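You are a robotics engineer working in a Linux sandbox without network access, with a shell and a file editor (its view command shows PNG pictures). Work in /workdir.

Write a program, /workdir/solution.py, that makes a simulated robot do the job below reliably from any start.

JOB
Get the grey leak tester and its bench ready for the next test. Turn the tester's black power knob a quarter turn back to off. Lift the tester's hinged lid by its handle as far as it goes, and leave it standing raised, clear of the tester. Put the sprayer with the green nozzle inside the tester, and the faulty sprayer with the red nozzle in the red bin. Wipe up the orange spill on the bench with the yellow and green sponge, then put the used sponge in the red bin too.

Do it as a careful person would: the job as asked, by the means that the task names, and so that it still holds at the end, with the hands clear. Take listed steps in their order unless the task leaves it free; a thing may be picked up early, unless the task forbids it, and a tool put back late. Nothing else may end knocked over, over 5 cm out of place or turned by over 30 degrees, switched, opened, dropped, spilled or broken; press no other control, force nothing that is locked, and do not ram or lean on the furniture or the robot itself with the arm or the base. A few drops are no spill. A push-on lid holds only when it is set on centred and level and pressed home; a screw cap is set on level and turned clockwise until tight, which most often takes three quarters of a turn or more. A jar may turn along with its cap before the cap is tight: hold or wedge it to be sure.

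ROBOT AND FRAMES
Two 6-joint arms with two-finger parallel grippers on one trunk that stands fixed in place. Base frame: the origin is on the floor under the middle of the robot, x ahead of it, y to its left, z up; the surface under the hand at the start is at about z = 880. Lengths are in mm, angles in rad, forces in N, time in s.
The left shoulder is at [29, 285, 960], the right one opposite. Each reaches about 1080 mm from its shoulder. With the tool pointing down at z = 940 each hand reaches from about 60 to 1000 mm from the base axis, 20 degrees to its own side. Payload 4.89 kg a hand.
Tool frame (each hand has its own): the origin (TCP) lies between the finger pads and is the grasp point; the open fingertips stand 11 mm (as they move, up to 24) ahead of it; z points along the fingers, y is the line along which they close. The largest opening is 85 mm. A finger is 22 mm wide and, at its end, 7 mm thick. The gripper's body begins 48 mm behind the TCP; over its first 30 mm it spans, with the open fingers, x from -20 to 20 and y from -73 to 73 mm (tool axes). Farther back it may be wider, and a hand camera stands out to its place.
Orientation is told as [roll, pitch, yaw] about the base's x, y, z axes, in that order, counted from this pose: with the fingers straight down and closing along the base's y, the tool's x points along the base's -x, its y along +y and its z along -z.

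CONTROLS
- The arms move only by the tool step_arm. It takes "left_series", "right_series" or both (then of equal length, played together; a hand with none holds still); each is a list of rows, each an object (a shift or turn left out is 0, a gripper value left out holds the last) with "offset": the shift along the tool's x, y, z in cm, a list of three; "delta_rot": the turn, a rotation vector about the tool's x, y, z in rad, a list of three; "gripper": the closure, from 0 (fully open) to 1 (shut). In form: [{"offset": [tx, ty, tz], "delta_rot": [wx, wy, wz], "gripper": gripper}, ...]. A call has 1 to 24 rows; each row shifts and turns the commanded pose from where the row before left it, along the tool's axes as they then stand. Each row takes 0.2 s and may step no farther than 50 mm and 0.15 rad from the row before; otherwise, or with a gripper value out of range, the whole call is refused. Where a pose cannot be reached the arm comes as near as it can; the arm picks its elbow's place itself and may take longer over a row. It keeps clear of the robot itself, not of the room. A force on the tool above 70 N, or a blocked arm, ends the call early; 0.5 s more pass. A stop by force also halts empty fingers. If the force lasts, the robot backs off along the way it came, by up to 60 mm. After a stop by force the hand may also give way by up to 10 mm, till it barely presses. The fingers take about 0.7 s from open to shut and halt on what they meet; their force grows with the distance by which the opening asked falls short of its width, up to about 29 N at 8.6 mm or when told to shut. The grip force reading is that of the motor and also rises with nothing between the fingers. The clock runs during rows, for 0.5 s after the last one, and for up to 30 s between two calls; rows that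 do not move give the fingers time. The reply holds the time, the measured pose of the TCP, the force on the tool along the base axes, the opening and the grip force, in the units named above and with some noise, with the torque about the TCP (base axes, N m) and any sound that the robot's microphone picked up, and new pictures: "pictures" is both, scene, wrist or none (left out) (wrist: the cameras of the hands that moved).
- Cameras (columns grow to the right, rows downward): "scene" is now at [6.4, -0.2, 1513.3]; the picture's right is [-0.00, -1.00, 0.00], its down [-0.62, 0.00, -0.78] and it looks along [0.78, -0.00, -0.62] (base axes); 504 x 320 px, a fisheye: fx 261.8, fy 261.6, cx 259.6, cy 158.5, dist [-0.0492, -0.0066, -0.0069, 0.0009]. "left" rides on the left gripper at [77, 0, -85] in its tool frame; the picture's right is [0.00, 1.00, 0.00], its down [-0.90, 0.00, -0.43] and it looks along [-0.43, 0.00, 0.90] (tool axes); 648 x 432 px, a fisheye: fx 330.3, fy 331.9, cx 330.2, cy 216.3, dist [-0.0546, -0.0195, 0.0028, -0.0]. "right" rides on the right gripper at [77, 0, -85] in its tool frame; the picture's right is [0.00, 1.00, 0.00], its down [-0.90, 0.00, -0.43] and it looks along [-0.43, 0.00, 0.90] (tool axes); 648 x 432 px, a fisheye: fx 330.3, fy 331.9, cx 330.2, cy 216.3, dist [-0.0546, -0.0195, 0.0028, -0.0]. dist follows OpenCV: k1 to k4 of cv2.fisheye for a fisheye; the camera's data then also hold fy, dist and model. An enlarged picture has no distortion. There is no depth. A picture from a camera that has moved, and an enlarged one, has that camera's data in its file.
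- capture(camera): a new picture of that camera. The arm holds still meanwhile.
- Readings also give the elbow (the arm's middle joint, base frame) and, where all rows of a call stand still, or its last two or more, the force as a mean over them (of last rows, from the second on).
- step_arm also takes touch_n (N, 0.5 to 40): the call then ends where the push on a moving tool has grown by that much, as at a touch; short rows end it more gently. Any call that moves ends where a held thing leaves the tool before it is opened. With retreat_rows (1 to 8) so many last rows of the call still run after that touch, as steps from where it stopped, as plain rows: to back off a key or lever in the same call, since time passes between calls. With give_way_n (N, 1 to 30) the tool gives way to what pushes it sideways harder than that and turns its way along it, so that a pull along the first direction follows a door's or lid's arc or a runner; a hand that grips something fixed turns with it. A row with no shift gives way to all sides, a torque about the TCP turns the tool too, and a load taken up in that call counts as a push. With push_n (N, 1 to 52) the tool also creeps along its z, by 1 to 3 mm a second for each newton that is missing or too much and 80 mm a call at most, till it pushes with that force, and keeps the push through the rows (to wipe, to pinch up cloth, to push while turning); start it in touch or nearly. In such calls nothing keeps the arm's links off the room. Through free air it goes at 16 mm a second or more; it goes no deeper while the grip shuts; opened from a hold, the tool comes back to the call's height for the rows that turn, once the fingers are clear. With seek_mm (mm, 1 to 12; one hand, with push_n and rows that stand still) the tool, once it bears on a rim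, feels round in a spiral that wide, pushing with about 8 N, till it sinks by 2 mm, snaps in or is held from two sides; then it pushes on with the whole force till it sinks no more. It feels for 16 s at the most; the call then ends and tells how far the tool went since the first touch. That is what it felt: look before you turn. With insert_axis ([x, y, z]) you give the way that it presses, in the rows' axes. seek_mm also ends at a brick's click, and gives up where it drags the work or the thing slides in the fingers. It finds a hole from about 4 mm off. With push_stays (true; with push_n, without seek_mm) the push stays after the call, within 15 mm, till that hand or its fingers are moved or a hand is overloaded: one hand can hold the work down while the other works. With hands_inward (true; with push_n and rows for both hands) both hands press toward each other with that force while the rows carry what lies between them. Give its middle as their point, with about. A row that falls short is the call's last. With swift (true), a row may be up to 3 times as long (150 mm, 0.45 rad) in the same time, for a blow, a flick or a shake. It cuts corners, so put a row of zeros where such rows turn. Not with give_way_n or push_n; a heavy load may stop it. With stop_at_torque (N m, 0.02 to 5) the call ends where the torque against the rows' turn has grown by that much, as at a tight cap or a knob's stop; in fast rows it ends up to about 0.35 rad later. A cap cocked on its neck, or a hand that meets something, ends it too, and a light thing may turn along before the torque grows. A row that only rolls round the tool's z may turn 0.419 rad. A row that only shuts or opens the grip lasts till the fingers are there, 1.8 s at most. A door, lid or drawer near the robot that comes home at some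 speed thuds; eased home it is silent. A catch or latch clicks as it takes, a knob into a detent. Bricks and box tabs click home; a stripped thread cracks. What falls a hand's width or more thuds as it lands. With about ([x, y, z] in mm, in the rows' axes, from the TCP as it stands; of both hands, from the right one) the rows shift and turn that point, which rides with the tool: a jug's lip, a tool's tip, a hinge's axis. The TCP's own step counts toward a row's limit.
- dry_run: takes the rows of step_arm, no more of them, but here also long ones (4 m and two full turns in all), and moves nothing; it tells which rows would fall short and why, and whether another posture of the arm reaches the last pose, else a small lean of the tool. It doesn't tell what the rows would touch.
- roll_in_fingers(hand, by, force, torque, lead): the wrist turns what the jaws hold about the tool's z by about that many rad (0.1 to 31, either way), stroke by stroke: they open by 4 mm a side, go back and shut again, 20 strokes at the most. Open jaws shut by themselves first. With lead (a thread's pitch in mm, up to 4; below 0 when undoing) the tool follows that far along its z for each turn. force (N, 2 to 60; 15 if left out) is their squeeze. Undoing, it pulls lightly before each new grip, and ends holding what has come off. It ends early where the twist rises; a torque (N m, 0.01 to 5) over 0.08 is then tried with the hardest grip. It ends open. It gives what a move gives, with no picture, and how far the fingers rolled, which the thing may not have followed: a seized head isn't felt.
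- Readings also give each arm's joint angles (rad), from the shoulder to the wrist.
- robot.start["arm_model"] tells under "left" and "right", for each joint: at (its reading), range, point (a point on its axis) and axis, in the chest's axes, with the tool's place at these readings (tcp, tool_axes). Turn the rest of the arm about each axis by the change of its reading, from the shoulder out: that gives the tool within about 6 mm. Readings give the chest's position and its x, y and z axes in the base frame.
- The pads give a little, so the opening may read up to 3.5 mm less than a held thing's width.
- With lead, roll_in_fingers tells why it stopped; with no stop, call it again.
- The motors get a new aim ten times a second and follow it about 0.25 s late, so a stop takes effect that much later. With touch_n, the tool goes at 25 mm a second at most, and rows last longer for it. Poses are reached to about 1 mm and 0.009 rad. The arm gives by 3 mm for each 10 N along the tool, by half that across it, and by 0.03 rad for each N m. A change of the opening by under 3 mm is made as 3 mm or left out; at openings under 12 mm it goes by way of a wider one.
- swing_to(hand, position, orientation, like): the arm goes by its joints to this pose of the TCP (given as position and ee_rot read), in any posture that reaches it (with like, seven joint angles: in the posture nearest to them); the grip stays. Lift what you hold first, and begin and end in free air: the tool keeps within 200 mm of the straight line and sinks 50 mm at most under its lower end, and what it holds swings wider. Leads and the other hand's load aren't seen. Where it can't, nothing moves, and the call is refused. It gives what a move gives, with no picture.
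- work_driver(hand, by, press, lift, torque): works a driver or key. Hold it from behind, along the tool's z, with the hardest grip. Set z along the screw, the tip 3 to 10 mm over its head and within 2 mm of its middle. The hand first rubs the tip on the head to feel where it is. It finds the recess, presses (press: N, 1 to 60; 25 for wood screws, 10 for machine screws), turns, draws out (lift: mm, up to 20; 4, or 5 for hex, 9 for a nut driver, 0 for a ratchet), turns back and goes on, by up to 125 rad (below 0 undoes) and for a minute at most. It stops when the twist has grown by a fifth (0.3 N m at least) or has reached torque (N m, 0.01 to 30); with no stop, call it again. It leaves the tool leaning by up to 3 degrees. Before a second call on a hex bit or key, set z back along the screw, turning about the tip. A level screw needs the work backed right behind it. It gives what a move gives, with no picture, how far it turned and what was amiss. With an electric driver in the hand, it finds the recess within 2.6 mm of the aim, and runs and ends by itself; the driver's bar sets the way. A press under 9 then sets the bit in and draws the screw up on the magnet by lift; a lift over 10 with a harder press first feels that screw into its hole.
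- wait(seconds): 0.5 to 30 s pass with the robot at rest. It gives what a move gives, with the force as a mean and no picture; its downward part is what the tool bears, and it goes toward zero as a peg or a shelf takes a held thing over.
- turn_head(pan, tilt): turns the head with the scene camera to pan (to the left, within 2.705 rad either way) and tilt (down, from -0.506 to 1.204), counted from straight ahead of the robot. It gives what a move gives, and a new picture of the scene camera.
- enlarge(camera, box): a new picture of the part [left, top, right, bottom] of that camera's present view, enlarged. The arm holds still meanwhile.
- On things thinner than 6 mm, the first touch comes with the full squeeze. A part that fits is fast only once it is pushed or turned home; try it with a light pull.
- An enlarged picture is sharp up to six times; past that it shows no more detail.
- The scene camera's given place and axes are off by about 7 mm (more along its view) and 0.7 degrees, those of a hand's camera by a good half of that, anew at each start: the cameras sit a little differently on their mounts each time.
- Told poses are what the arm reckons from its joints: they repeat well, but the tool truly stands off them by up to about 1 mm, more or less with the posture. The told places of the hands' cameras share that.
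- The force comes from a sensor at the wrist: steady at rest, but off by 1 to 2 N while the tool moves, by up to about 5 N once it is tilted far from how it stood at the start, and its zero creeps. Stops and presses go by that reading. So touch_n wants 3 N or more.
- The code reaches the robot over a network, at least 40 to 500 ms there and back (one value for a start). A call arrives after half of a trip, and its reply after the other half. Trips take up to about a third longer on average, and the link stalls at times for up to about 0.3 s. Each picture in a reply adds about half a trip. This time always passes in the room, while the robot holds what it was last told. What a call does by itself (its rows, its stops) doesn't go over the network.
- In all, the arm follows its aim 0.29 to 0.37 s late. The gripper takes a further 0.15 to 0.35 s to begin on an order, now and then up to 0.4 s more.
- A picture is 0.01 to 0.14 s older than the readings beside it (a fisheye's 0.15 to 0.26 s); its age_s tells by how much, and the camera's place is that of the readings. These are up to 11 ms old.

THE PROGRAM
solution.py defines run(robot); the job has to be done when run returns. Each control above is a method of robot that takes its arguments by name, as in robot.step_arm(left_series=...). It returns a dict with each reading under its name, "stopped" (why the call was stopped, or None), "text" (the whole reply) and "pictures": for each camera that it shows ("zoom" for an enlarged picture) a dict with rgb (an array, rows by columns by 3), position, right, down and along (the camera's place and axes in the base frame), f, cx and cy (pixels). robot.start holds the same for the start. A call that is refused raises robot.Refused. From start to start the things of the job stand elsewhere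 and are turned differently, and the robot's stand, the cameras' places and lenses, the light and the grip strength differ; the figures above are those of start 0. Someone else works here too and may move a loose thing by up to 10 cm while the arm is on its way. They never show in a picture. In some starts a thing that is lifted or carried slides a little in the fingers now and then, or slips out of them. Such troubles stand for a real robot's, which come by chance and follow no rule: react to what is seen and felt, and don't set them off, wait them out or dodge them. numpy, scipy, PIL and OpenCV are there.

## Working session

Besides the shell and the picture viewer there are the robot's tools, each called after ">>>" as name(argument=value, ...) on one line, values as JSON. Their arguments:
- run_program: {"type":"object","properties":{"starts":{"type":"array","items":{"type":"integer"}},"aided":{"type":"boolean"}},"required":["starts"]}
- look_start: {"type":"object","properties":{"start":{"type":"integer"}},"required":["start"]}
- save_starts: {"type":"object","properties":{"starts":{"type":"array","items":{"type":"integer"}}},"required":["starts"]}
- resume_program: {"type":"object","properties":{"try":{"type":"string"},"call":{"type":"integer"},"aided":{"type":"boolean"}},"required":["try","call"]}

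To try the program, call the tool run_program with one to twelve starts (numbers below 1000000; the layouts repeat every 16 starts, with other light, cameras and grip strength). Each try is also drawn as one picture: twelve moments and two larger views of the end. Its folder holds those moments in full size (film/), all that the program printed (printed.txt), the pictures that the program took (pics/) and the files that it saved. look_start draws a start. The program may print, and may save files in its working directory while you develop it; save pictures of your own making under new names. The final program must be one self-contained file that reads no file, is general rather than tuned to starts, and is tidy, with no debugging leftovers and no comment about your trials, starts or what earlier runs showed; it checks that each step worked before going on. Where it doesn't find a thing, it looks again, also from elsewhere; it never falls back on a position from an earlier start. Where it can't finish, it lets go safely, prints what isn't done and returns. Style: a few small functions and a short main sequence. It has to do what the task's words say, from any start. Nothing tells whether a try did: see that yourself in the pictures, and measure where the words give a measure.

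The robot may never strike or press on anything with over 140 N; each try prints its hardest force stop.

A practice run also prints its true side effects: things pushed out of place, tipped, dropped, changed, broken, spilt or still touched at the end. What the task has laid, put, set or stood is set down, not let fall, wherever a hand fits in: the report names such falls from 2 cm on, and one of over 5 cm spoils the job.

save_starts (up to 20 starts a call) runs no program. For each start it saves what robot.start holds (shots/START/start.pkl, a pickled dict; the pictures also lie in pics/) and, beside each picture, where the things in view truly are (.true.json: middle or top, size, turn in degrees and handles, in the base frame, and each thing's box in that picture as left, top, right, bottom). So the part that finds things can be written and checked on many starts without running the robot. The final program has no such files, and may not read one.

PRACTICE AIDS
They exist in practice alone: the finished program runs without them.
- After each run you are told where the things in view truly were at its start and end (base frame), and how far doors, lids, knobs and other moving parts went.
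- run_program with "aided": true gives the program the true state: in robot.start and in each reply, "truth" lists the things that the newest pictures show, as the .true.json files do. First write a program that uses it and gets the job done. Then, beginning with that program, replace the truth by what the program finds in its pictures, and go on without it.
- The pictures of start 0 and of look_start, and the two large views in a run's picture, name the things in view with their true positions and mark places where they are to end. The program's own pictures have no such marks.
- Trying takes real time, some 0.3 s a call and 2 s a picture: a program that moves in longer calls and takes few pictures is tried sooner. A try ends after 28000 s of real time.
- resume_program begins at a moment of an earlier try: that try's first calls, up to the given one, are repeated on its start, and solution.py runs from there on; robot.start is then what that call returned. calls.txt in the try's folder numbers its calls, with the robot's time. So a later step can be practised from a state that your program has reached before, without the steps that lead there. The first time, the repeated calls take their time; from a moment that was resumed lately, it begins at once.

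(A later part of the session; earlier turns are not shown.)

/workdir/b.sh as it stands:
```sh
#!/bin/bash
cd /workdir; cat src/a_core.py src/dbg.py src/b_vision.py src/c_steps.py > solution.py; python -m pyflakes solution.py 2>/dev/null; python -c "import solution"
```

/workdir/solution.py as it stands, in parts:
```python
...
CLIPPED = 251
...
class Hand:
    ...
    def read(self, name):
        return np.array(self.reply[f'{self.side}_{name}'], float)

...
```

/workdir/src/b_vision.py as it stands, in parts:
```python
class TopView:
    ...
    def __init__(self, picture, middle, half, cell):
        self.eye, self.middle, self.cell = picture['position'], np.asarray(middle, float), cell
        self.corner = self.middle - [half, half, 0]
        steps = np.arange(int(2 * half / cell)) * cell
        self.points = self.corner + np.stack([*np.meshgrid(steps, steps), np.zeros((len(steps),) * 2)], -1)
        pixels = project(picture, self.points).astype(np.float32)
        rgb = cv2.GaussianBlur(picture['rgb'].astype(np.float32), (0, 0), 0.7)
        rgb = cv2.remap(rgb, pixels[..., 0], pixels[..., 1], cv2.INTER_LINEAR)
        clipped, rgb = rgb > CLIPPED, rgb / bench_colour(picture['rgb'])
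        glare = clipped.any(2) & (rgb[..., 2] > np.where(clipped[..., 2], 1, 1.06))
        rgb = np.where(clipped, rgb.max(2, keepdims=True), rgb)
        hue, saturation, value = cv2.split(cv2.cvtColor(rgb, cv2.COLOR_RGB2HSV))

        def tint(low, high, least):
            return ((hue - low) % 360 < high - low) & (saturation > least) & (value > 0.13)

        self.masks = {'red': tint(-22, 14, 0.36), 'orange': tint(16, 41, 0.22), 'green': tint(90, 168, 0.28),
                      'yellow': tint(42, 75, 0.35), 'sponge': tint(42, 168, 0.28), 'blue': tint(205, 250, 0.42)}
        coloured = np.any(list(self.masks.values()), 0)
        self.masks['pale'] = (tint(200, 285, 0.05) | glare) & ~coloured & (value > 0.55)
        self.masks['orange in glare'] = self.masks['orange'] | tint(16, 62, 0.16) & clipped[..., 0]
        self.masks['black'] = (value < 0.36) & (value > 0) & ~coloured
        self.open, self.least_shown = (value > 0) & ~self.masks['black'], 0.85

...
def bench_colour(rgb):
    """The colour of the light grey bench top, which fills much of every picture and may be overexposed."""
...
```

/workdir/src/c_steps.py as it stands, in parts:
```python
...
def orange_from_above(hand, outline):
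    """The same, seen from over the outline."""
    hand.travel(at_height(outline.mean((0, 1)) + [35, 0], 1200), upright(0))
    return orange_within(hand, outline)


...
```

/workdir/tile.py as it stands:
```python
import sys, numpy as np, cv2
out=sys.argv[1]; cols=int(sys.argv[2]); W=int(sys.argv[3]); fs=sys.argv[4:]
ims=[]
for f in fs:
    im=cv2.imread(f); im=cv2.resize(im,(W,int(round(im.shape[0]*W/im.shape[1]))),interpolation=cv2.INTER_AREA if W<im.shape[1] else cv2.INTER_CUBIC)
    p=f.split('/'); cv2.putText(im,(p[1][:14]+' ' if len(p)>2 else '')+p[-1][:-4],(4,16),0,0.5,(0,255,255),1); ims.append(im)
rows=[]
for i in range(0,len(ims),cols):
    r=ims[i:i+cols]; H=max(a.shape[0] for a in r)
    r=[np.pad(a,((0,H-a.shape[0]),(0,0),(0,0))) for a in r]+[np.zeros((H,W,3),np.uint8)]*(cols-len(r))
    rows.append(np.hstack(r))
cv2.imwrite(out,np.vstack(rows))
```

>>> run_program(starts=[280007,240003,5035,5026,5099,5072,5052,5096,5091,5064,5086,5078], aided=true)

```text
start 280007: the program ran to its end; ended at 386 s after 184 calls; force stops 0; side effects: none; picture: runs/046_start280007/film.png
truly, at the start (base frame, mm): tester power switch middle [648.0, 335.0, 944.0], turned to 90.0 degrees (shut 0.0, open 90.0); tester lid middle [805.0, 220.0, 1109.0], turned to -0.0 degrees (shut 0.0, open 100.0); green tipped sprayer middle [496.0, 61.0, 891.0], turned -95.0 degrees; red tipped sprayer middle [439.0, 325.0, 891.0], turned -90.0 degrees; red reject bin top [885.0, -150.0, 883.0], turned -90.0 degrees; sponge middle [592.0, -443.0, 896.0]
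truly, at the end (base frame, mm): tester power switch middle [648.0, 335.0, 944.0], turned to -0.0 degrees (shut 0.0, open 90.0); tester lid middle [941.0, 220.0, 1233.0], turned to 100.0 degrees (shut 0.0, open 100.0); green tipped sprayer middle [833.0, 229.0, 943.0], turned -124.0 degrees; tester chamber top [808.0, 220.0, 932.0], turned -90.0 degrees; red tipped sprayer middle [885.0, -153.0, 894.0], turned 169.0 degrees; red reject bin top [883.0, -149.0, 883.0], turned -89.0 degrees; sponge middle [920.0, -157.0, 905.0]
truly, parts that move: tester power switch turns from 0 (shut) to 90 (open) degrees: 90 at the start, -0 to 90 on the way, -0 at the end; tester lid turns from 0 (shut) to 100 (open) degrees: -0 at the start, -0 to 100 on the way, 100 at the end; sprayer trigger turns from 0 (shut) to 20 (open) degrees: -0 at the start, -0 to -0 on the way, -0 at the end; sprayer trigger turns from 0 (shut) to 20 (open) degrees: -0 at the start, -0 to -0 on the way, -0 at the end; test button slides from 0 (shut) to 4 (open) mm: -0 at the start, -0 to -0 on the way, -0 at the end; top drawer slides from 0 (shut) to 420 (open) mm: 0 at the start, 0 to 0 on the way, 0 at the end; sprayer trigger turns from 0 (shut) to 20 (open) degrees: -0 at the start, -0 to -0 on the way, -0 at the end; middle drawer slides from 0 (shut) to 420 (open) mm: 0 at the start, 0 to 0 on the way, 0 at the end

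start 240003: the program ran to its end; ended at 465 s after 185 calls; force stops 0; side effects: none; picture: runs/046_start240003/film.png
truly, at the start (base frame, mm): tester power switch middle [698.0, 335.0, 944.0], turned to 90.0 degrees (shut 0.0, open 90.0); tester lid middle [855.0, 220.0, 1109.0], turned to -0.0 degrees (shut 0.0, open 100.0); green tipped sprayer middle [546.0, 61.0, 891.0], turned -95.0 degrees; red tipped sprayer middle [489.0, 325.0, 891.0], turned -90.0 degrees; red reject bin top [935.0, -150.0, 883.0], turned -90.0 degrees; sponge middle [720.0, -178.0, 896.0]
truly, at the end (base frame, mm): tester power switch middle [698.0, 335.0, 944.0], turned to 0.0 degrees (shut 0.0, open 90.0); tester lid middle [991.0, 220.0, 1233.0], turned to 100.0 degrees (shut 0.0, open 100.0); green tipped sprayer middle [882.0, 224.0, 943.0], turned -124.0 degrees; tester chamber top [858.0, 220.0, 932.0], turned -90.0 degrees; red tipped sprayer middle [930.0, -146.0, 895.0], turned 174.0 degrees; red reject bin top [933.0, -150.0, 883.0], turned -90.0 degrees; sponge middle [969.0, -158.0, 900.0]
truly, parts that move: tester power switch turns from 0 (shut) to 90 (open) degrees: 90 at the start, -0 to 90 on the way, 0 at the end; tester lid turns from 0 (shut) to 100 (open) degrees: -0 at the start, -0 to 100 on the way, 100 at the end; sprayer trigger turns from 0 (shut) to 20 (open) degrees: -0 at the start, -0 to -0 on the way, -0 at the end; sprayer trigger turns from 0 (shut) to 20 (open) degrees: -0 at the start, -0 to -0 on the way, -0 at the end; test button slides from 0 (shut) to 4 (open) mm: -0 at the start, -0 to -0 on the way, -0 at the end; top drawer slides from 0 (shut) to 420 (open) mm: 0 at the start, 0 to 0 on the way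, 0 at the end; sprayer trigger turns from 0 (shut) to 20 (open) degrees: -0 at the start, -0 to -0 on the way, -0 at the end; middle drawer slides from 0 (shut) to 420 (open) mm: 0 at the start, 0 to 0 on the way, 0 at the end

start 5035: the program ran to its end; ended at 404 s after 183 calls; force stops 0; side effects: none; picture: runs/046_start5035/film.png
truly, at the start (base frame, mm): tester power switch middle [698.0, 385.0, 944.0], turned to 90.0 degrees (shut 0.0, open 90.0); tester lid middle [855.0, 270.0, 1109.0], turned to -0.0 degrees (shut 0.0, open 100.0); green tipped sprayer middle [546.0, 111.0, 891.0], turned -95.0 degrees; red tipped sprayer middle [489.0, 375.0, 891.0], turned -90.0 degrees; red reject bin top [935.0, -100.0, 883.0], turned -90.0 degrees; sponge middle [676.0, -265.0, 896.0]
truly, at the end (base frame, mm): tester power switch middle [698.0, 385.0, 944.0], turned to 0.0 degrees (shut 0.0, open 90.0); tester lid middle [991.0, 270.0, 1233.0], turned to 100.0 degrees (shut 0.0, open 100.0); green tipped sprayer middle [882.0, 275.0, 943.0], turned -123.0 degrees; tester chamber top [858.0, 270.0, 932.0], turned -90.0 degrees; red tipped sprayer middle [929.0, -98.0, 895.0], turned 176.0 degrees; red reject bin top [933.0, -100.0, 883.0], turned -90.0 degrees; sponge middle [969.0, -106.0, 900.0]
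truly, parts that move: tester power switch turns from 0 (shut) to 90 (open) degrees: 90 at the start, -0 to 90 on the way, 0 at the end; tester lid turns from 0 (shut) to 100 (open) degrees: -0 at the start, -0 to 100 on the way, 100 at the end; sprayer trigger turns from 0 (shut) to 20 (open) degrees: -0 at the start, -0 to -0 on the way, -0 at the end; sprayer trigger turns from 0 (shut) to 20 (open) degrees: -0 at the start, -0 to -0 on the way, -0 at the end; test button slides from 0 (shut) to 4 (open) mm: -0 at the start, -0 to -0 on the way, -0 at the end; top drawer slides from 0 (shut) to 420 (open) mm: 0 at the start, 0 to 0 on the way, 0 at the end; sprayer trigger turns from 0 (shut) to 20 (open) degrees: -0 at the start, -0 to -0 on the way, -0 at the end; middle drawer slides from 0 (shut) to 420 (open) mm: 0 at the start, 0 to 0 on the way, 0 at the end

start 5026: the program ran to its end; ended at 371 s after 182 calls; force stops 0; side effects: none; picture: runs/046_start5026/film.png
truly, at the start (base frame, mm): tester power switch middle [498.0, 385.0, 944.0], turned to 90.0 degrees (shut 0.0, open 90.0); tester lid middle [655.0, 270.0, 1109.0], turned to -0.0 degrees (shut 0.0, open 100.0); green tipped sprayer middle [346.0, 111.0, 891.0], turned -95.0 degrees; red tipped sprayer middle [289.0, 375.0, 891.0], turned -90.0 degrees; red reject bin top [735.0, -100.0, 883.0], turned -90.0 degrees; sponge middle [504.0, -344.0, 896.0]
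truly, at the end (base frame, mm): tester power switch middle [498.0, 385.0, 944.0], turned to 0.0 degrees (shut 0.0, open 90.0); tester lid middle [791.0, 270.0, 1233.0], turned to 100.0 degrees (shut 0.0, open 100.0); green tipped sprayer middle [689.0, 277.0, 943.0], turned -127.0 degrees; tester chamber top [658.0, 270.0, 932.0], turned -90.0 degrees; red tipped sprayer middle [736.0, -101.0, 894.0], turned 173.0 degrees; red reject bin top [733.0, -100.0, 883.0], turned -90.0 degrees; sponge middle [764.0, -110.0, 905.0]
truly, parts that move: tester power switch turns from 0 (shut) to 90 (open) degrees: 90 at the start, -0 to 90 on the way, 0 at the end; tester lid turns from 0 (shut) to 100 (open) degrees: -0 at the start, -0 to 100 on the way, 100 at the end; test button slides from 0 (shut) to 4 (open) mm: -0 at the start, -0 to -0 on the way, -0 at the end; sprayer trigger turns from 0 (shut) to 20 (open) degrees: -0 at the start, -0 to -0 on the way, -0 at the end; sprayer trigger turns from 0 (shut) to 20 (open) degrees: -0 at the start, -0 to -0 on the way, -0 at the end; sprayer trigger turns from 0 (shut) to 20 (open) degrees: -0 at the start, -0 to -0 on the way, -0 at the end; top drawer slides from 0 (shut) to 420 (open) mm: 0 at the start, 0 to 0 on the way, 0 at the end; middle drawer slides from 0 (shut) to 420 (open) mm: 0 at the start, 0 to 0 on the way, 0 at the end

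start 5099: the program ran to its end; ended at 426 s after 194 calls; force stops 0; side effects: none; picture: runs/046_start5099/film.png
truly, at the start (base frame, mm): tester power switch middle [698.0, 385.0, 944.0], turned to 90.0 degrees (shut 0.0, open 90.0); tester lid middle [855.0, 270.0, 1109.0], turned to -0.0 degrees (shut 0.0, open 100.0); green tipped sprayer middle [546.0, 111.0, 891.0], turned -95.0 degrees; red tipped sprayer middle [489.0, 375.0, 891.0], turned -90.0 degrees; red reject bin top [935.0, -100.0, 883.0], turned -90.0 degrees; sponge middle [676.0, -265.0, 896.0]
truly, at the end (base frame, mm): tester power switch middle [698.0, 385.0, 944.0], turned to 0.0 degrees (shut 0.0, open 90.0); tester lid middle [991.0, 270.0, 1233.0], turned to 100.0 degrees (shut 0.0, open 100.0); green tipped sprayer middle [882.0, 276.0, 943.0], turned -123.0 degrees; tester chamber top [858.0, 270.0, 932.0], turned -90.0 degrees; red tipped sprayer middle [930.0, -100.0, 895.0], turned 176.0 degrees; red reject bin top [933.0, -100.0, 883.0], turned -90.0 degrees; sponge middle [971.0, -110.0, 900.0]
truly, parts that move: tester power switch turns from 0 (shut) to 90 (open) degrees: 90 at the start, -0 to 90 on the way, 0 at the end; tester lid turns from 0 (shut) to 100 (open) degrees: -0 at the start, -0 to 100 on the way, 100 at the end; sprayer trigger turns from 0 (shut) to 20 (open) degrees: -0 at the start, -0 to -0 on the way, -0 at the end; sprayer trigger turns from 0 (shut) to 20 (open) degrees: -0 at the start, -0 to -0 on the way, -0 at the end; test button slides from 0 (shut) to 4 (open) mm: -0 at the start, -0 to -0 on the way, -0 at the end; top drawer slides from 0 (shut) to 420 (open) mm: 0 at the start, 0 to 0 on the way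, 0 at the end; sprayer trigger turns from 0 (shut) to 20 (open) degrees: -0 at the start, -0 to -0 on the way, -0 at the end; middle drawer slides from 0 (shut) to 420 (open) mm: 0 at the start, 0 to 0 on the way, 0 at the end

start 5072: the program ran to its end; ended at 374 s after 184 calls; force stops 0; side effects: none; picture: runs/046_start5072/film.png
truly, at the start (base frame, mm): tester power switch middle [598.0, 335.0, 944.0], turned to 90.0 degrees (shut 0.0, open 90.0); tester lid middle [755.0, 220.0, 1109.0], turned to -0.0 degrees (shut 0.0, open 100.0); green tipped sprayer middle [446.0, 61.0, 891.0], turned -95.0 degrees; red tipped sprayer middle [389.0, 325.0, 891.0], turned -90.0 degrees; red reject bin top [835.0, -150.0, 883.0], turned -90.0 degrees; sponge middle [706.0, -399.0, 896.0]
truly, at the end (base frame, mm): tester power switch middle [598.0, 335.0, 944.0], turned to -0.0 degrees (shut 0.0, open 90.0); tester lid middle [891.0, 220.0, 1233.0], turned to 100.0 degrees (shut 0.0, open 100.0); green tipped sprayer middle [783.0, 228.0, 943.0], turned -123.0 degrees; tester chamber top [758.0, 220.0, 932.0], turned -90.0 degrees; red tipped sprayer middle [838.0, -150.0, 894.0], turned 174.0 degrees; red reject bin top [837.0, -149.0, 883.0], turned -90.0 degrees; sponge middle [870.0, -158.0, 905.0]
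truly, parts that move: tester power switch turns from 0 (shut) to 90 (open) degrees: 90 at the start, -0 to 90 on the way, -0 at the end; tester lid turns from 0 (shut) to 100 (open) degrees: -0 at the start, -0 to 100 on the way, 100 at the end; sprayer trigger turns from 0 (shut) to 20 (open) degrees: -0 at the start, -0 to -0 on the way, -0 at the end; sprayer trigger turns from 0 (shut) to 20 (open) degrees: -0 at the start, -0 to -0 on the way, -0 at the end; sprayer trigger turns from 0 (shut) to 20 (open) degrees: -0 at the start, -0 to -0 on the way, -0 at the end; test button slides from 0 (shut) to 4 (open) mm: -0 at the start, -0 to -0 on the way, -0 at the end; top drawer slides from 0 (shut) to 420 (open) mm: 0 at the start, 0 to 0 on the way, 0 at the end; middle drawer slides from 0 (shut) to 420 (open) mm: 0 at the start, 0 to 0 on the way, 0 at the end

start 5052: the program ran to its end; ended at 395 s after 193 calls; force stops 0; side effects: none; picture: runs/046_start5052/film.png
truly, at the start (base frame, mm): tester power switch middle [648.0, 285.0, 944.0], turned to 90.0 degrees (shut 0.0, open 90.0); tester lid middle [805.0, 170.0, 1109.0], turned to -0.0 degrees (shut 0.0, open 100.0); green tipped sprayer middle [496.0, 11.0, 891.0], turned -95.0 degrees; red tipped sprayer middle [439.0, 275.0, 891.0], turned -90.0 degrees; red reject bin top [885.0, -200.0, 883.0], turned -90.0 degrees; sponge middle [765.0, -441.0, 896.0]
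truly, at the end (base frame, mm): tester power switch middle [648.0, 285.0, 944.0], turned to 0.0 degrees (shut 0.0, open 90.0); tester lid middle [941.0, 170.0, 1233.0], turned to 100.0 degrees (shut 0.0, open 100.0); green tipped sprayer middle [832.0, 174.0, 943.0], turned -124.0 degrees; tester chamber top [807.0, 170.0, 932.0], turned -90.0 degrees; red tipped sprayer middle [888.0, -199.0, 894.0], turned 175.0 degrees; red reject bin top [884.0, -200.0, 883.0], turned -90.0 degrees; sponge middle [918.0, -208.0, 905.0]
truly, parts that move: tester power switch turns from 0 (shut) to 90 (open) degrees: 90 at the start, -0 to 90 on the way, 0 at the end; tester lid turns from 0 (shut) to 100 (open) degrees: -0 at the start, -0 to 100 on the way, 100 at the end; sprayer trigger turns from 0 (shut) to 20 (open) degrees: -0 at the start, -0 to -0 on the way, -0 at the end; sprayer trigger turns from 0 (shut) to 20 (open) degrees: -0 at the start, -0 to -0 on the way, -0 at the end; sprayer trigger turns from 0 (shut) to 20 (open) degrees: -0 at the start, -0 to -0 on the way, -0 at the end; test button slides from 0 (shut) to 4 (open) mm: -0 at the start, -0 to -0 on the way, -0 at the end; top drawer slides from 0 (shut) to 420 (open) mm: 0 at the start, 0 to 0 on the way, 0 at the end; middle drawer slides from 0 (shut) to 420 (open) mm: 0 at the start, 0 to 0 on the way, 0 at the end

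start 5096: the program ran to its end; ended at 376 s after 181 calls; force stops 0; side effects: none; picture: runs/046_start5096/film.png
truly, at the start (base frame, mm): tester power switch middle [698.0, 335.0, 944.0], turned to 90.0 degrees (shut 0.0, open 90.0); tester lid middle [855.0, 220.0, 1109.0], turned to -0.0 degrees (shut 0.0, open 100.0); green tipped sprayer middle [546.0, 61.0, 891.0], turned -95.0 degrees; red tipped sprayer middle [489.0, 325.0, 891.0], turned -90.0 degrees; red reject bin top [935.0, -150.0, 883.0], turned -90.0 degrees; sponge middle [532.0, -420.0, 896.0]
truly, at the end (base frame, mm): tester power switch middle [698.0, 335.0, 944.0], turned to 0.0 degrees (shut 0.0, open 90.0); tester lid middle [991.0, 220.0, 1233.0], turned to 100.0 degrees (shut 0.0, open 100.0); green tipped sprayer middle [884.0, 226.0, 943.0], turned -123.0 degrees; tester chamber top [858.0, 220.0, 932.0], turned -90.0 degrees; red tipped sprayer middle [931.0, -146.0, 895.0], turned 175.0 degrees; red reject bin top [933.0, -149.0, 883.0], turned -90.0 degrees; sponge middle [970.0, -155.0, 900.0]
truly, parts that move: tester power switch turns from 0 (shut) to 90 (open) degrees: 90 at the start, -0 to 90 on the way, 0 at the end; tester lid turns from 0 (shut) to 100 (open) degrees: -0 at the start, -0 to 100 on the way, 100 at the end; sprayer trigger turns from 0 (shut) to 20 (open) degrees: -0 at the start, -0 to -0 on the way, -0 at the end; sprayer trigger turns from 0 (shut) to 20 (open) degrees: -0 at the start, -0 to -0 on the way, -0 at the end; test button slides from 0 (shut) to 4 (open) mm: -0 at the start, -0 to -0 on the way, -0 at the end; top drawer slides from 0 (shut) to 420 (open) mm: 0 at the start, 0 to 0 on the way,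 0 at the end; sprayer trigger turns from 0 (shut) to 20 (open) degrees: -0 at the start, -0 to -0 on the way, -0 at the end; middle drawer slides from 0 (shut) to 420 (open) mm: 0 at the start, 0 to 0 on the way, 0 at the end

start 5091: the program ran to its end; ended at 376 s after 187 calls; force stops 0; side effects: none; picture: runs/046_start5091/film.png
truly, at the start (base frame, mm): tester power switch middle [698.0, 335.0, 944.0], turned to 90.0 degrees (shut 0.0, open 90.0); tester lid middle [855.0, 220.0, 1109.0], turned to -0.0 degrees (shut 0.0, open 100.0); green tipped sprayer middle [546.0, 61.0, 891.0], turned -95.0 degrees; red tipped sprayer middle [489.0, 325.0, 891.0], turned -90.0 degrees; red reject bin top [935.0, -150.0, 883.0], turned -90.0 degrees; sponge middle [720.0, -178.0, 896.0]
truly, at the end (base frame, mm): tester power switch middle [698.0, 335.0, 944.0], turned to 0.0 degrees (shut 0.0, open 90.0); tester lid middle [991.0, 220.0, 1233.0], turned to 100.0 degrees (shut 0.0, open 100.0); green tipped sprayer middle [881.0, 227.0, 943.0], turned -122.0 degrees; tester chamber top [858.0, 220.0, 932.0], turned -90.0 degrees; red tipped sprayer middle [931.0, -149.0, 895.0], turned 176.0 degrees; red reject bin top [934.0, -150.0, 883.0], turned -90.0 degrees; sponge middle [970.0, -159.0, 900.0]
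truly, parts that move: tester power switch turns from 0 (shut) to 90 (open) degrees: 90 at the start, -0 to 90 on the way, 0 at the end; tester lid turns from 0 (shut) to 100 (open) degrees: -0 at the start, -0 to 100 on the way, 100 at the end; sprayer trigger turns from 0 (shut) to 20 (open) degrees: -0 at the start, -0 to -0 on the way, -0 at the end; sprayer trigger turns from 0 (shut) to 20 (open) degrees: -0 at the start, -0 to -0 on the way, -0 at the end; test button slides from 0 (shut) to 4 (open) mm: -0 at the start, -0 to -0 on the way, -0 at the end; top drawer slides from 0 (shut) to 420 (open) mm: 0 at the start, 0 to 0 on the way, 0 at the end; sprayer trigger turns from 0 (shut) to 20 (open) degrees: -0 at the start, -0 to -0 on the way, -0 at the end; middle drawer slides from 0 (shut) to 420 (open) mm: 0 at the start, 0 to 0 on the way, 0 at the end

start 5064: the program ran to its end; ended at 420 s after 182 calls; force stops 0; side effects: none; picture: runs/046_start5064/film.png
truly, at the start (base frame, mm): tester power switch middle [698.0, 335.0, 944.0], turned to 90.0 degrees (shut 0.0, open 90.0); tester lid middle [855.0, 220.0, 1109.0], turned to -0.0 degrees (shut 0.0, open 100.0); green tipped sprayer middle [546.0, 61.0, 891.0], turned -95.0 degrees; red tipped sprayer middle [489.0, 325.0, 891.0], turned -90.0 degrees; red reject bin top [935.0, -150.0, 883.0], turned -90.0 degrees; sponge middle [532.0, -420.0, 896.0]
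truly, at the end (base frame, mm): tester power switch middle [698.0, 335.0, 944.0], turned to -0.0 degrees (shut 0.0, open 90.0); tester lid middle [991.0, 220.0, 1233.0], turned to 100.0 degrees (shut 0.0, open 100.0); green tipped sprayer middle [884.0, 227.0, 943.0], turned -123.0 degrees; tester chamber top [857.0, 220.0, 932.0], turned -90.0 degrees; red tipped sprayer middle [933.0, -150.0, 895.0], turned 176.0 degrees; red reject bin top [935.0, -149.0, 883.0], turned -90.0 degrees; sponge middle [970.0, -157.0, 900.0]
truly, parts that move: tester power switch turns from 0 (shut) to 90 (open) degrees: 90 at the start, -0 to 90 on the way, -0 at the end; tester lid turns from 0 (shut) to 100 (open) degrees: -0 at the start, -0 to 100 on the way, 100 at the end; sprayer trigger turns from 0 (shut) to 20 (open) degrees: -0 at the start, -0 to -0 on the way, -0 at the end; sprayer trigger turns from 0 (shut) to 20 (open) degrees: -0 at the start, -0 to -0 on the way, -0 at the end; test button slides from 0 (shut) to 4 (open) mm: -0 at the start, -0 to -0 on the way, -0 at the end; top drawer slides from 0 (shut) to 420 (open) mm: 0 at the start, 0 to 0 on the way, 0 at the end; sprayer trigger turns from 0 (shut) to 20 (open) degrees: -0 at the start, -0 to -0 on the way, -0 at the end; middle drawer slides from 0 (shut) to 420 (open) mm: 0 at the start, 0 to 0 on the way, 0 at the end

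start 5086: the program ran to its end; ended at 373 s after 191 calls; force stops 0; side effects: none; picture: runs/046_start5086/film.png
truly, at the start (base frame, mm): tester power switch middle [598.0, 285.0, 944.0], turned to 90.0 degrees (shut 0.0, open 90.0); tester lid middle [755.0, 170.0, 1109.0], turned to -0.0 degrees (shut 0.0, open 100.0); green tipped sprayer middle [446.0, 11.0, 891.0], turned -95.0 degrees; red tipped sprayer middle [389.0, 275.0, 891.0], turned -90.0 degrees; red reject bin top [835.0, -200.0, 883.0], turned -90.0 degrees; sponge middle [642.0, -489.0, 896.0]
truly, at the end (base frame, mm): tester power switch middle [598.0, 285.0, 944.0], turned to 0.0 degrees (shut 0.0, open 90.0); tester lid middle [891.0, 170.0, 1233.0], turned to 100.0 degrees (shut 0.0, open 100.0); green tipped sprayer middle [784.0, 178.0, 943.0], turned -124.0 degrees; tester chamber top [758.0, 170.0, 932.0], turned -90.0 degrees; red tipped sprayer middle [836.0, -200.0, 894.0], turned 174.0 degrees; red reject bin top [834.0, -199.0, 883.0], turned -89.0 degrees; sponge middle [867.0, -207.0, 905.0]
truly, parts that move: tester power switch turns from 0 (shut) to 90 (open) degrees: 90 at the start, -0 to 90 on the way, 0 at the end; tester lid turns from 0 (shut) to 100 (open) degrees: -0 at the start, -0 to 100 on the way, 100 at the end; sprayer trigger turns from 0 (shut) to 20 (open) degrees: -0 at the start, -0 to -0 on the way, -0 at the end; sprayer trigger turns from 0 (shut) to 20 (open) degrees: -0 at the start, -0 to -0 on the way, -0 at the end; sprayer trigger turns from 0 (shut) to 20 (open) degrees: -0 at the start, -0 to -0 on the way, -0 at the end; test button slides from 0 (shut) to 4 (open) mm: -0 at the start, -0 to -0 on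 the way, -0 at the end; top drawer slides from 0 (shut) to 420 (open) mm: 0 at the start, 0 to 0 on the way, 0 at the end; middle drawer slides from 0 (shut) to 420 (open) mm: 0 at the start, 0 to 0 on the way, 0 at the end

start 5078: the program ran to its end; ended at 373 s after 185 calls; force stops 0; side effects: none; picture: runs/046_start5078/film.png
truly, at the start (base frame, mm): tester power switch middle [598.0, 335.0, 944.0], turned to 90.0 degrees (shut 0.0, open 90.0); tester lid middle [755.0, 220.0, 1109.0], turned to -0.0 degrees (shut 0.0, open 100.0); green tipped sprayer middle [446.0, 61.0, 891.0], turned -95.0 degrees; red tipped sprayer middle [389.0, 325.0, 891.0], turned -90.0 degrees; red reject bin top [835.0, -150.0, 883.0], turned -90.0 degrees; sponge middle [505.0, -357.0, 896.0]
truly, at the end (base frame, mm): tester power switch middle [598.0, 335.0, 944.0], turned to 0.0 degrees (shut 0.0, open 90.0); tester lid middle [891.0, 220.0, 1233.0], turned to 100.0 degrees (shut 0.0, open 100.0); green tipped sprayer middle [783.0, 227.0, 943.0], turned -125.0 degrees; tester chamber top [758.0, 220.0, 932.0], turned -90.0 degrees; red tipped sprayer middle [835.0, -151.0, 894.0], turned 174.0 degrees; red reject bin top [834.0, -150.0, 883.0], turned -90.0 degrees; sponge middle [867.0, -160.0, 905.0]
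truly, parts that move: tester power switch turns from 0 (shut) to 90 (open) degrees: 90 at the start, -0 to 90 on the way, 0 at the end; tester lid turns from 0 (shut) to 100 (open) degrees: -0 at the start, -0 to 100 on the way, 100 at the end; sprayer trigger turns from 0 (shut) to 20 (open) degrees: -0 at the start, -0 to -0 on the way, -0 at the end; sprayer trigger turns from 0 (shut) to 20 (open) degrees: -0 at the start, -0 to -0 on the way, -0 at the end; sprayer trigger turns from 0 (shut) to 20 (open) degrees: -0 at the start, -0 to -0 on the way, -0 at the end; test button slides from 0 (shut) to 4 (open) mm: -0 at the start, -0 to -0 on the way, -0 at the end; top drawer slides from 0 (shut) to 420 (open) mm: 0 at the start, 0 to 0 on the way, 0 at the end; middle drawer slides from 0 (shut) to 420 (open) mm: 0 at the start, 0 to 0 on the way, 0 at the end
```

```bash
cd /workdir && python summ.py 046 | cut -c1-420; for d in runs/046_*; do echo $d $(grep -h '^flat' $d/log.txt | tr '\n' ' ') '|' $(grep -h '^bin below' $d/log.txt | awk '{print $3}' | tr '\n' ' ') '|' $(cat $d/printed.txt | head -c 200); done
```

```text
046_start240003 finds 6 downs 3 grips ['30.4 30.7', '30.4 30.7', '40.0 9.3'] lower z ['0.3', '-1.9', '3.3'] press ['909.1'] clings ['[5494]'] spill ['[(5715, array([ 578., -222.,  880.]))]', '[]'] knobs 1 lid ['62']
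    JUMP red bin [[905.0, -153.2], [932.2, -153.2], [932.2, -153.2], [933.0, -153.2], [932.2, -153.2], [932.2, -153.2]]
046_start280007 finds 6 downs 3 grips ['30.4 35.0', '30.8 34.9', '40.8 9.3'] lower z ['0.7', '-4.8', '2.1'] press ['909.2'] clings ['[6324]'] spill ['[(4292, array([ 526., -229.,  880.]))]', '[(5797, array([ 530., -223.,  880.]))]', '[]'] knobs 1 lid ['66']
046_start5026 finds 5 downs 3 grips ['30.5 30.7', '30.5 30.9', '39.5 10.0'] lower z ['11.7', '11.2', '-1.8', '2.8'] press ['909.6'] clings ['[6374]'] spill ['[(3465, array([ 589., -569.,  880.]))]', '[(5902, array([ 381., -172.,  880.]))]', '[]'] knobs 1 lid ['78']
046_start5035 finds 5 downs 3 grips ['30.4 38.4', '30.4 38.8', '41.6 9.4'] lower z ['0.7', '-2.1', '4.6', '3.2'] press ['909.1'] clings ['[5538]'] spill ['[(5849, array([ 579., -171.,  880.]))]', '[]'] knobs 1 lid ['62']
046_start5052 finds 6 downs 3 grips ['30.8 25.9', '30.8 25.5', '41.2 8.7'] lower z ['3.5', '-2.1', '3.'] press ['909.3'] clings ['[6095]'] spill ['[(4111, array([ 746., -679.,  880.])), (11, array([ 704., -677.,  880.]))]', '[(5850, array([ 529., -274.,  880.]))]', '[]'] knobs 1 lid ['64']
046_start5064 finds 5 downs 3 grips ['30.8 44.0', '30.4 43.7', '40.0 10.0'] lower z ['0.9', '-2.5', '4.2', '3.3'] press ['909.8'] clings ['[5614]'] spill ['[(361, array([ 778., -641.,  880.]))]', '[(5777, array([ 582., -222.,  880.]))]', '[]'] knobs 1 lid ['62']
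046_start5072 finds 5 downs 3 grips ['30.4 40.2', '30.8 39.3', '39.8 9.6'] lower z ['0.1', '-2.4', '3.4'] press ['909.9'] clings ['[6434]'] spill ['[(3969, array([ 700., -628.,  880.]))]', '[(5870, array([ 482., -223.,  880.]))]', '[]'] knobs 1 lid ['68']
046_start5078 finds 6 downs 3 grips ['30.4 31.8', '30.4 31.2', '40.3 9.8'] lower z ['5.', '4.8', '-3.6', '3.3'] press ['909.7'] clings ['[6286]'] spill ['[(3881, array([ 701., -622.,  880.]))]', '[(5636, array([ 479., -221.,  880.])), (91, array([ 424., -246.,  880.]))]', '[]'] knobs 1 lid ['70']
046_start5086 finds 6 downs 3 grips ['30.4 28.1', '30.4 27.4', '41.2 9.1'] lower z ['0.3', '-2.5', '1.'] press ['908.5'] clings ['[6336]'] spill ['[(3904, array([ 695., -671.,  880.]))]', '[(5817, array([ 480., -270.,  880.]))]', '[]'] knobs 1 lid ['68']
046_start5091 finds 5 downs 3 grips ['30.5 27.1', '30.5 27.2', '40.5 9.4'] lower z ['0.1', '-1.9', '3.5'] press ['909.2'] clings ['[5536]'] spill ['[(779, array([ 787., -631.,  880.])), (195, array([ 836., -661.,  880.]))]', '[(5962, array([ 583., -221.,  880.]))]', '[]'] knobs 1 lid ['62']
046_start5096 finds 5 downs 3 grips ['30.4 35.6', '30.4 35.6', '40.8 9.5'] lower z ['0.6', '-1.6', '4.'] press ['908.7'] clings ['[5641]'] spill ['[(2635, array([ 797., -633.,  880.]))]', '[(5863, array([ 580., -221.,  880.]))]', '[]'] knobs 1 lid ['62']
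046_start5099 finds 5 downs 3 grips ['30.4 33.8', '30.4 33.6', '40.0 9.8'] lower z ['0.1', '-3.7', '4.3', '2.7', '12.2', '10.2'] press ['910.'] clings ['[11734]', '[5311]'] spill ['[(5771, array([ 580., -172.,  880.]))]', '[]'] knobs 1 lid ['62']
runs/046_start240003 flat 6158.50089263916 6190.0 5849.81494140625 | 0.96 0.96 0.97 0.96 0.96 |
runs/046_start280007 flat 6265.5 6215.999137878418 6060.28271484375 | 0.95 0.98 0.96 0.97 |
runs/046_start5026 flat 6289.5 6290.0 6246.29248046875 | 0.95 0.97 0.96 0.97 |
runs/046_start5035 flat 6204.0 6252.5 5986.79248046875 | 0.96 0.96 0.98 0.96 0.96 |
runs/046_start5052 flat 6301.0 6263.0 6063.322265625 | 0.95 0.96 0.98 0.96 0.97 |
runs/046_start5064 flat 6270.5 6221.000915527344 6113.7734375 | 0.95 0.97 0.96 0.96 |
runs/046_start5072 flat 6366.49910736084 6280.499114990234 6266.443359375 | 0.92 0.97 0.96 0.96 |
runs/046_start5078 flat 6856.997673034668 6648.001663208008 6586.20947265625 | 0.95 0.97 0.97 0.97 |
runs/046_start5086 flat 6333.998458862305 6232.501800537109 6164.1689453125 | 0.96 0.97 0.96 0.97 |
runs/046_start5091 flat 6426.000915527344 6357.0 6257.91845703125 | 0.96 0.95 0.98 0.96 0.96 |
runs/046_start5096 flat 6303.500885009766 6280.0 6069.54736328125 | 0.95 0.97 0.96 0.96 |
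runs/046_start5099 flat 6193.5 6202.5 6041.20068359375 | 0.94 0.97 0.96 0.93 0.96 |
```

```bash
cd /workdir && python tile.py v/o3.png 4 400 $(for d in runs/046_*; do ls $d/pics/*zoom.png | tail -1; done) && ls runs/046_start280007 runs/046_start280007/film
```

```text
runs/046_start280007:
calls.txt
film
film.png
log.txt
pics
printed.txt
solution.py

runs/046_start280007/film:
00_0s.png
01_20s.png
02_49s.png
03_74s.png
04_96s.png
05_122s.png
06_148s.png
07_188s.png
08_223s.png
09_265s.png
10_332s.png
11_386s.png
```

View /workdir/v/o3.png

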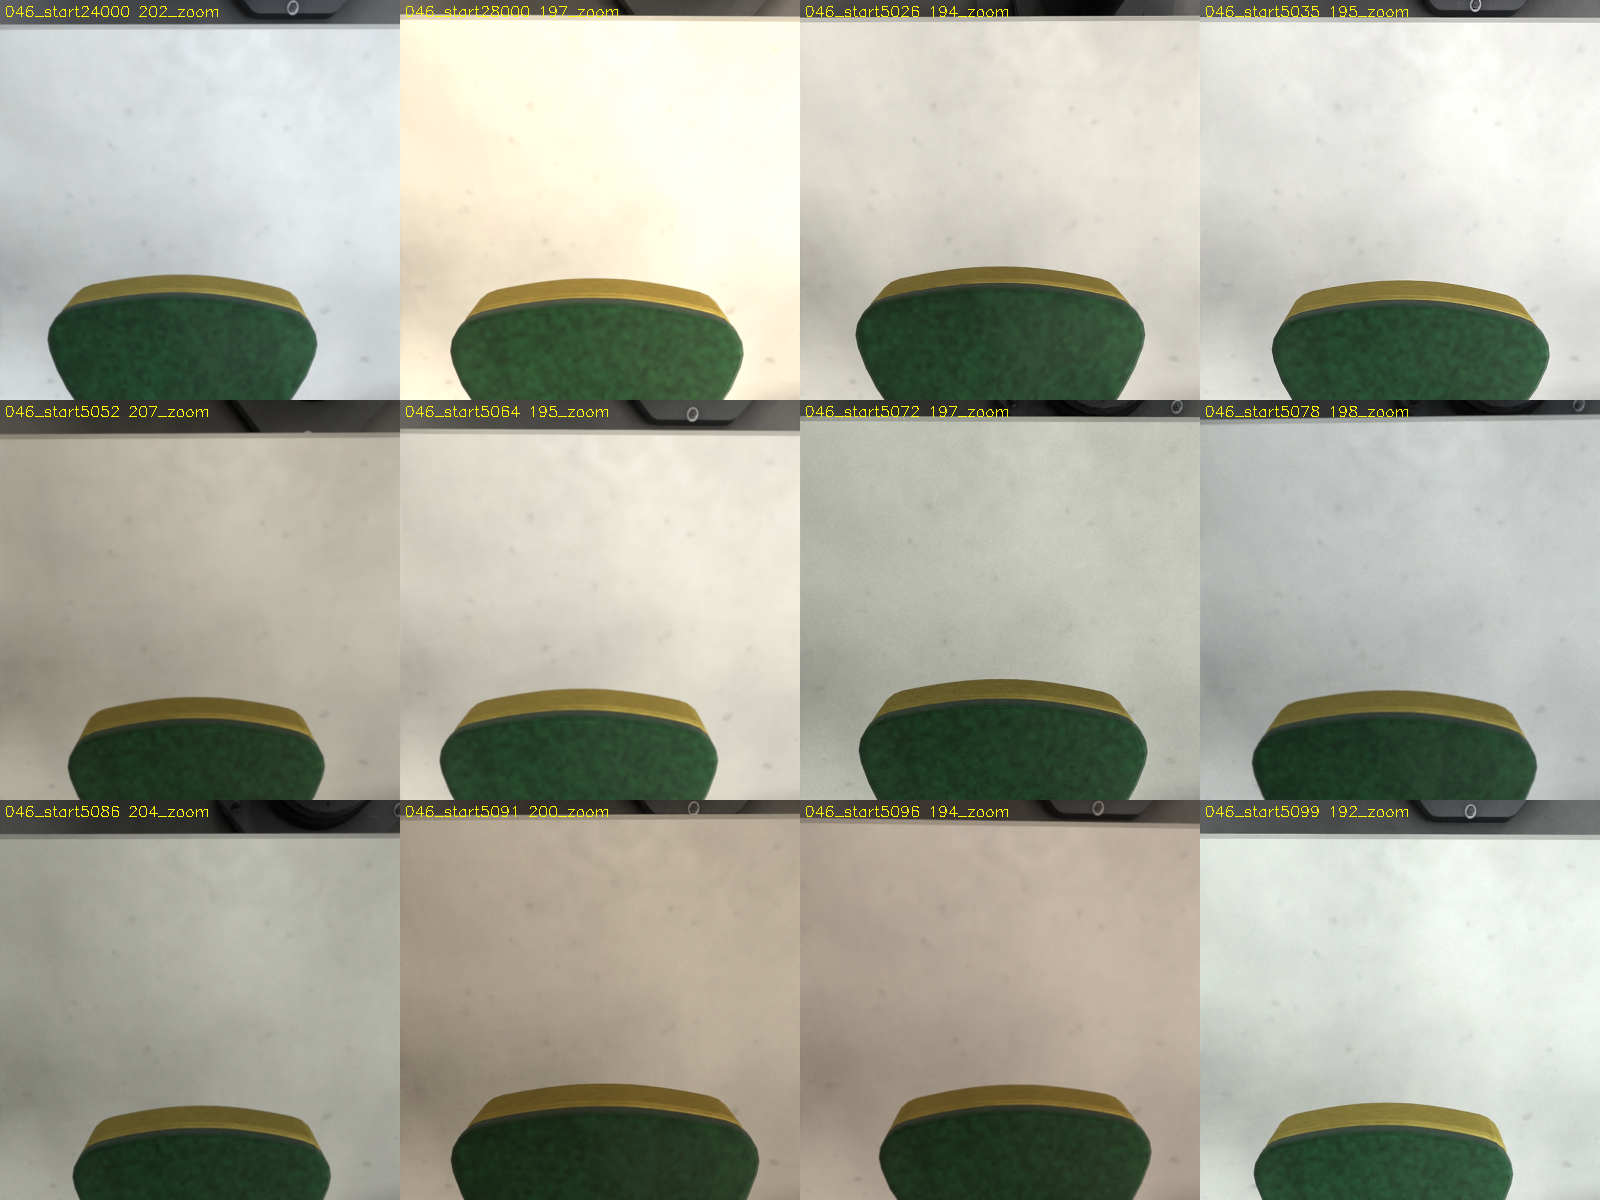

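```bash
cd /workdir && python - <<'EOF'
p='src/b_vision.py'; s=open(p).read()
s=s.replace('''        clipped, rgb = rgb > CLIPPED, rgb / bench_colour(picture['rgb'])
        glare = clipped.any(2) & (rgb[..., 2] > np.where(clipped[..., 2], 1, 1.06))
        rgb = np.where(clipped, rgb.max(2, keepdims=True), rgb)
        hue, saturation, value = cv2.split(cv2.cvtColor(rgb, cv2.COLOR_RGB2HSV))
''','''        clipped, rgb = rgb > CLIPPED, rgb / bench_colour(picture['rgb'])
        # Overexposed channels are taken to be as strong as the strongest, so that glare has no hue of its own.
        whiter_than_bench = clipped.any(2) & (rgb[..., 2] > np.where(clipped[..., 2], 1, 1.06))
        rgb = np.where(clipped, rgb.max(2, keepdims=True), rgb)
        hue, saturation, value = cv2.split(cv2.cvtColor(rgb, cv2.COLOR_RGB2HSV))
''').replace("(tint(200, 285, 0.05) | glare)","(tint(200, 285, 0.05) | whiter_than_bench)")
open(p,'w').write(s)
p='src/c_steps.py'; s=open(p).read()
s=s.replace('"""The same, seen from over the outline."""','"""The orange points in and next to an outline on the bench, seen from over it."""')
open(p,'w').write(s)
EOF
python final.py; wc -l solution.py; grep -n "debug\|open(\|truth\|import" solution.py; python -c "import solution; print([s%16 for s in (410012,420013,430014,440015,450000,460001,470002,480003,490004,510005,520006,530007)])"; python -c "
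import random
random.seed(20); out=[]
for lay in (12,13,14,15,0,1,2,3,4,5,6,7,8,9,10,11):
    out.append(random.randrange(2000,60000)*16+lay)
print(out,[s%16 for s in out])"
```

```text
unused {'__init__', 'run', '_'}
long sponge_into_bin 21
long __init__ 23
880 lines
880 solution.py
5:from collections import namedtuple
6:from contextlib import suppress
8:import cv2
9:import numpy as np
10:from scipy.optimize import least_squares
11:from scipy.spatial.transform import Rotation
[12, 13, 14, 15, 0, 1, 2, 3, 4, 5, 6, 7]
[789916, 751597, 856894, 835743, 954704, 190545, 304450, 738739, 698596, 922597, 138438, 946487, 375336, 632777, 209610, 60299] [12, 13, 14, 15, 0, 1, 2, 3, 4, 5, 6, 7, 8, 9, 10, 11]
```

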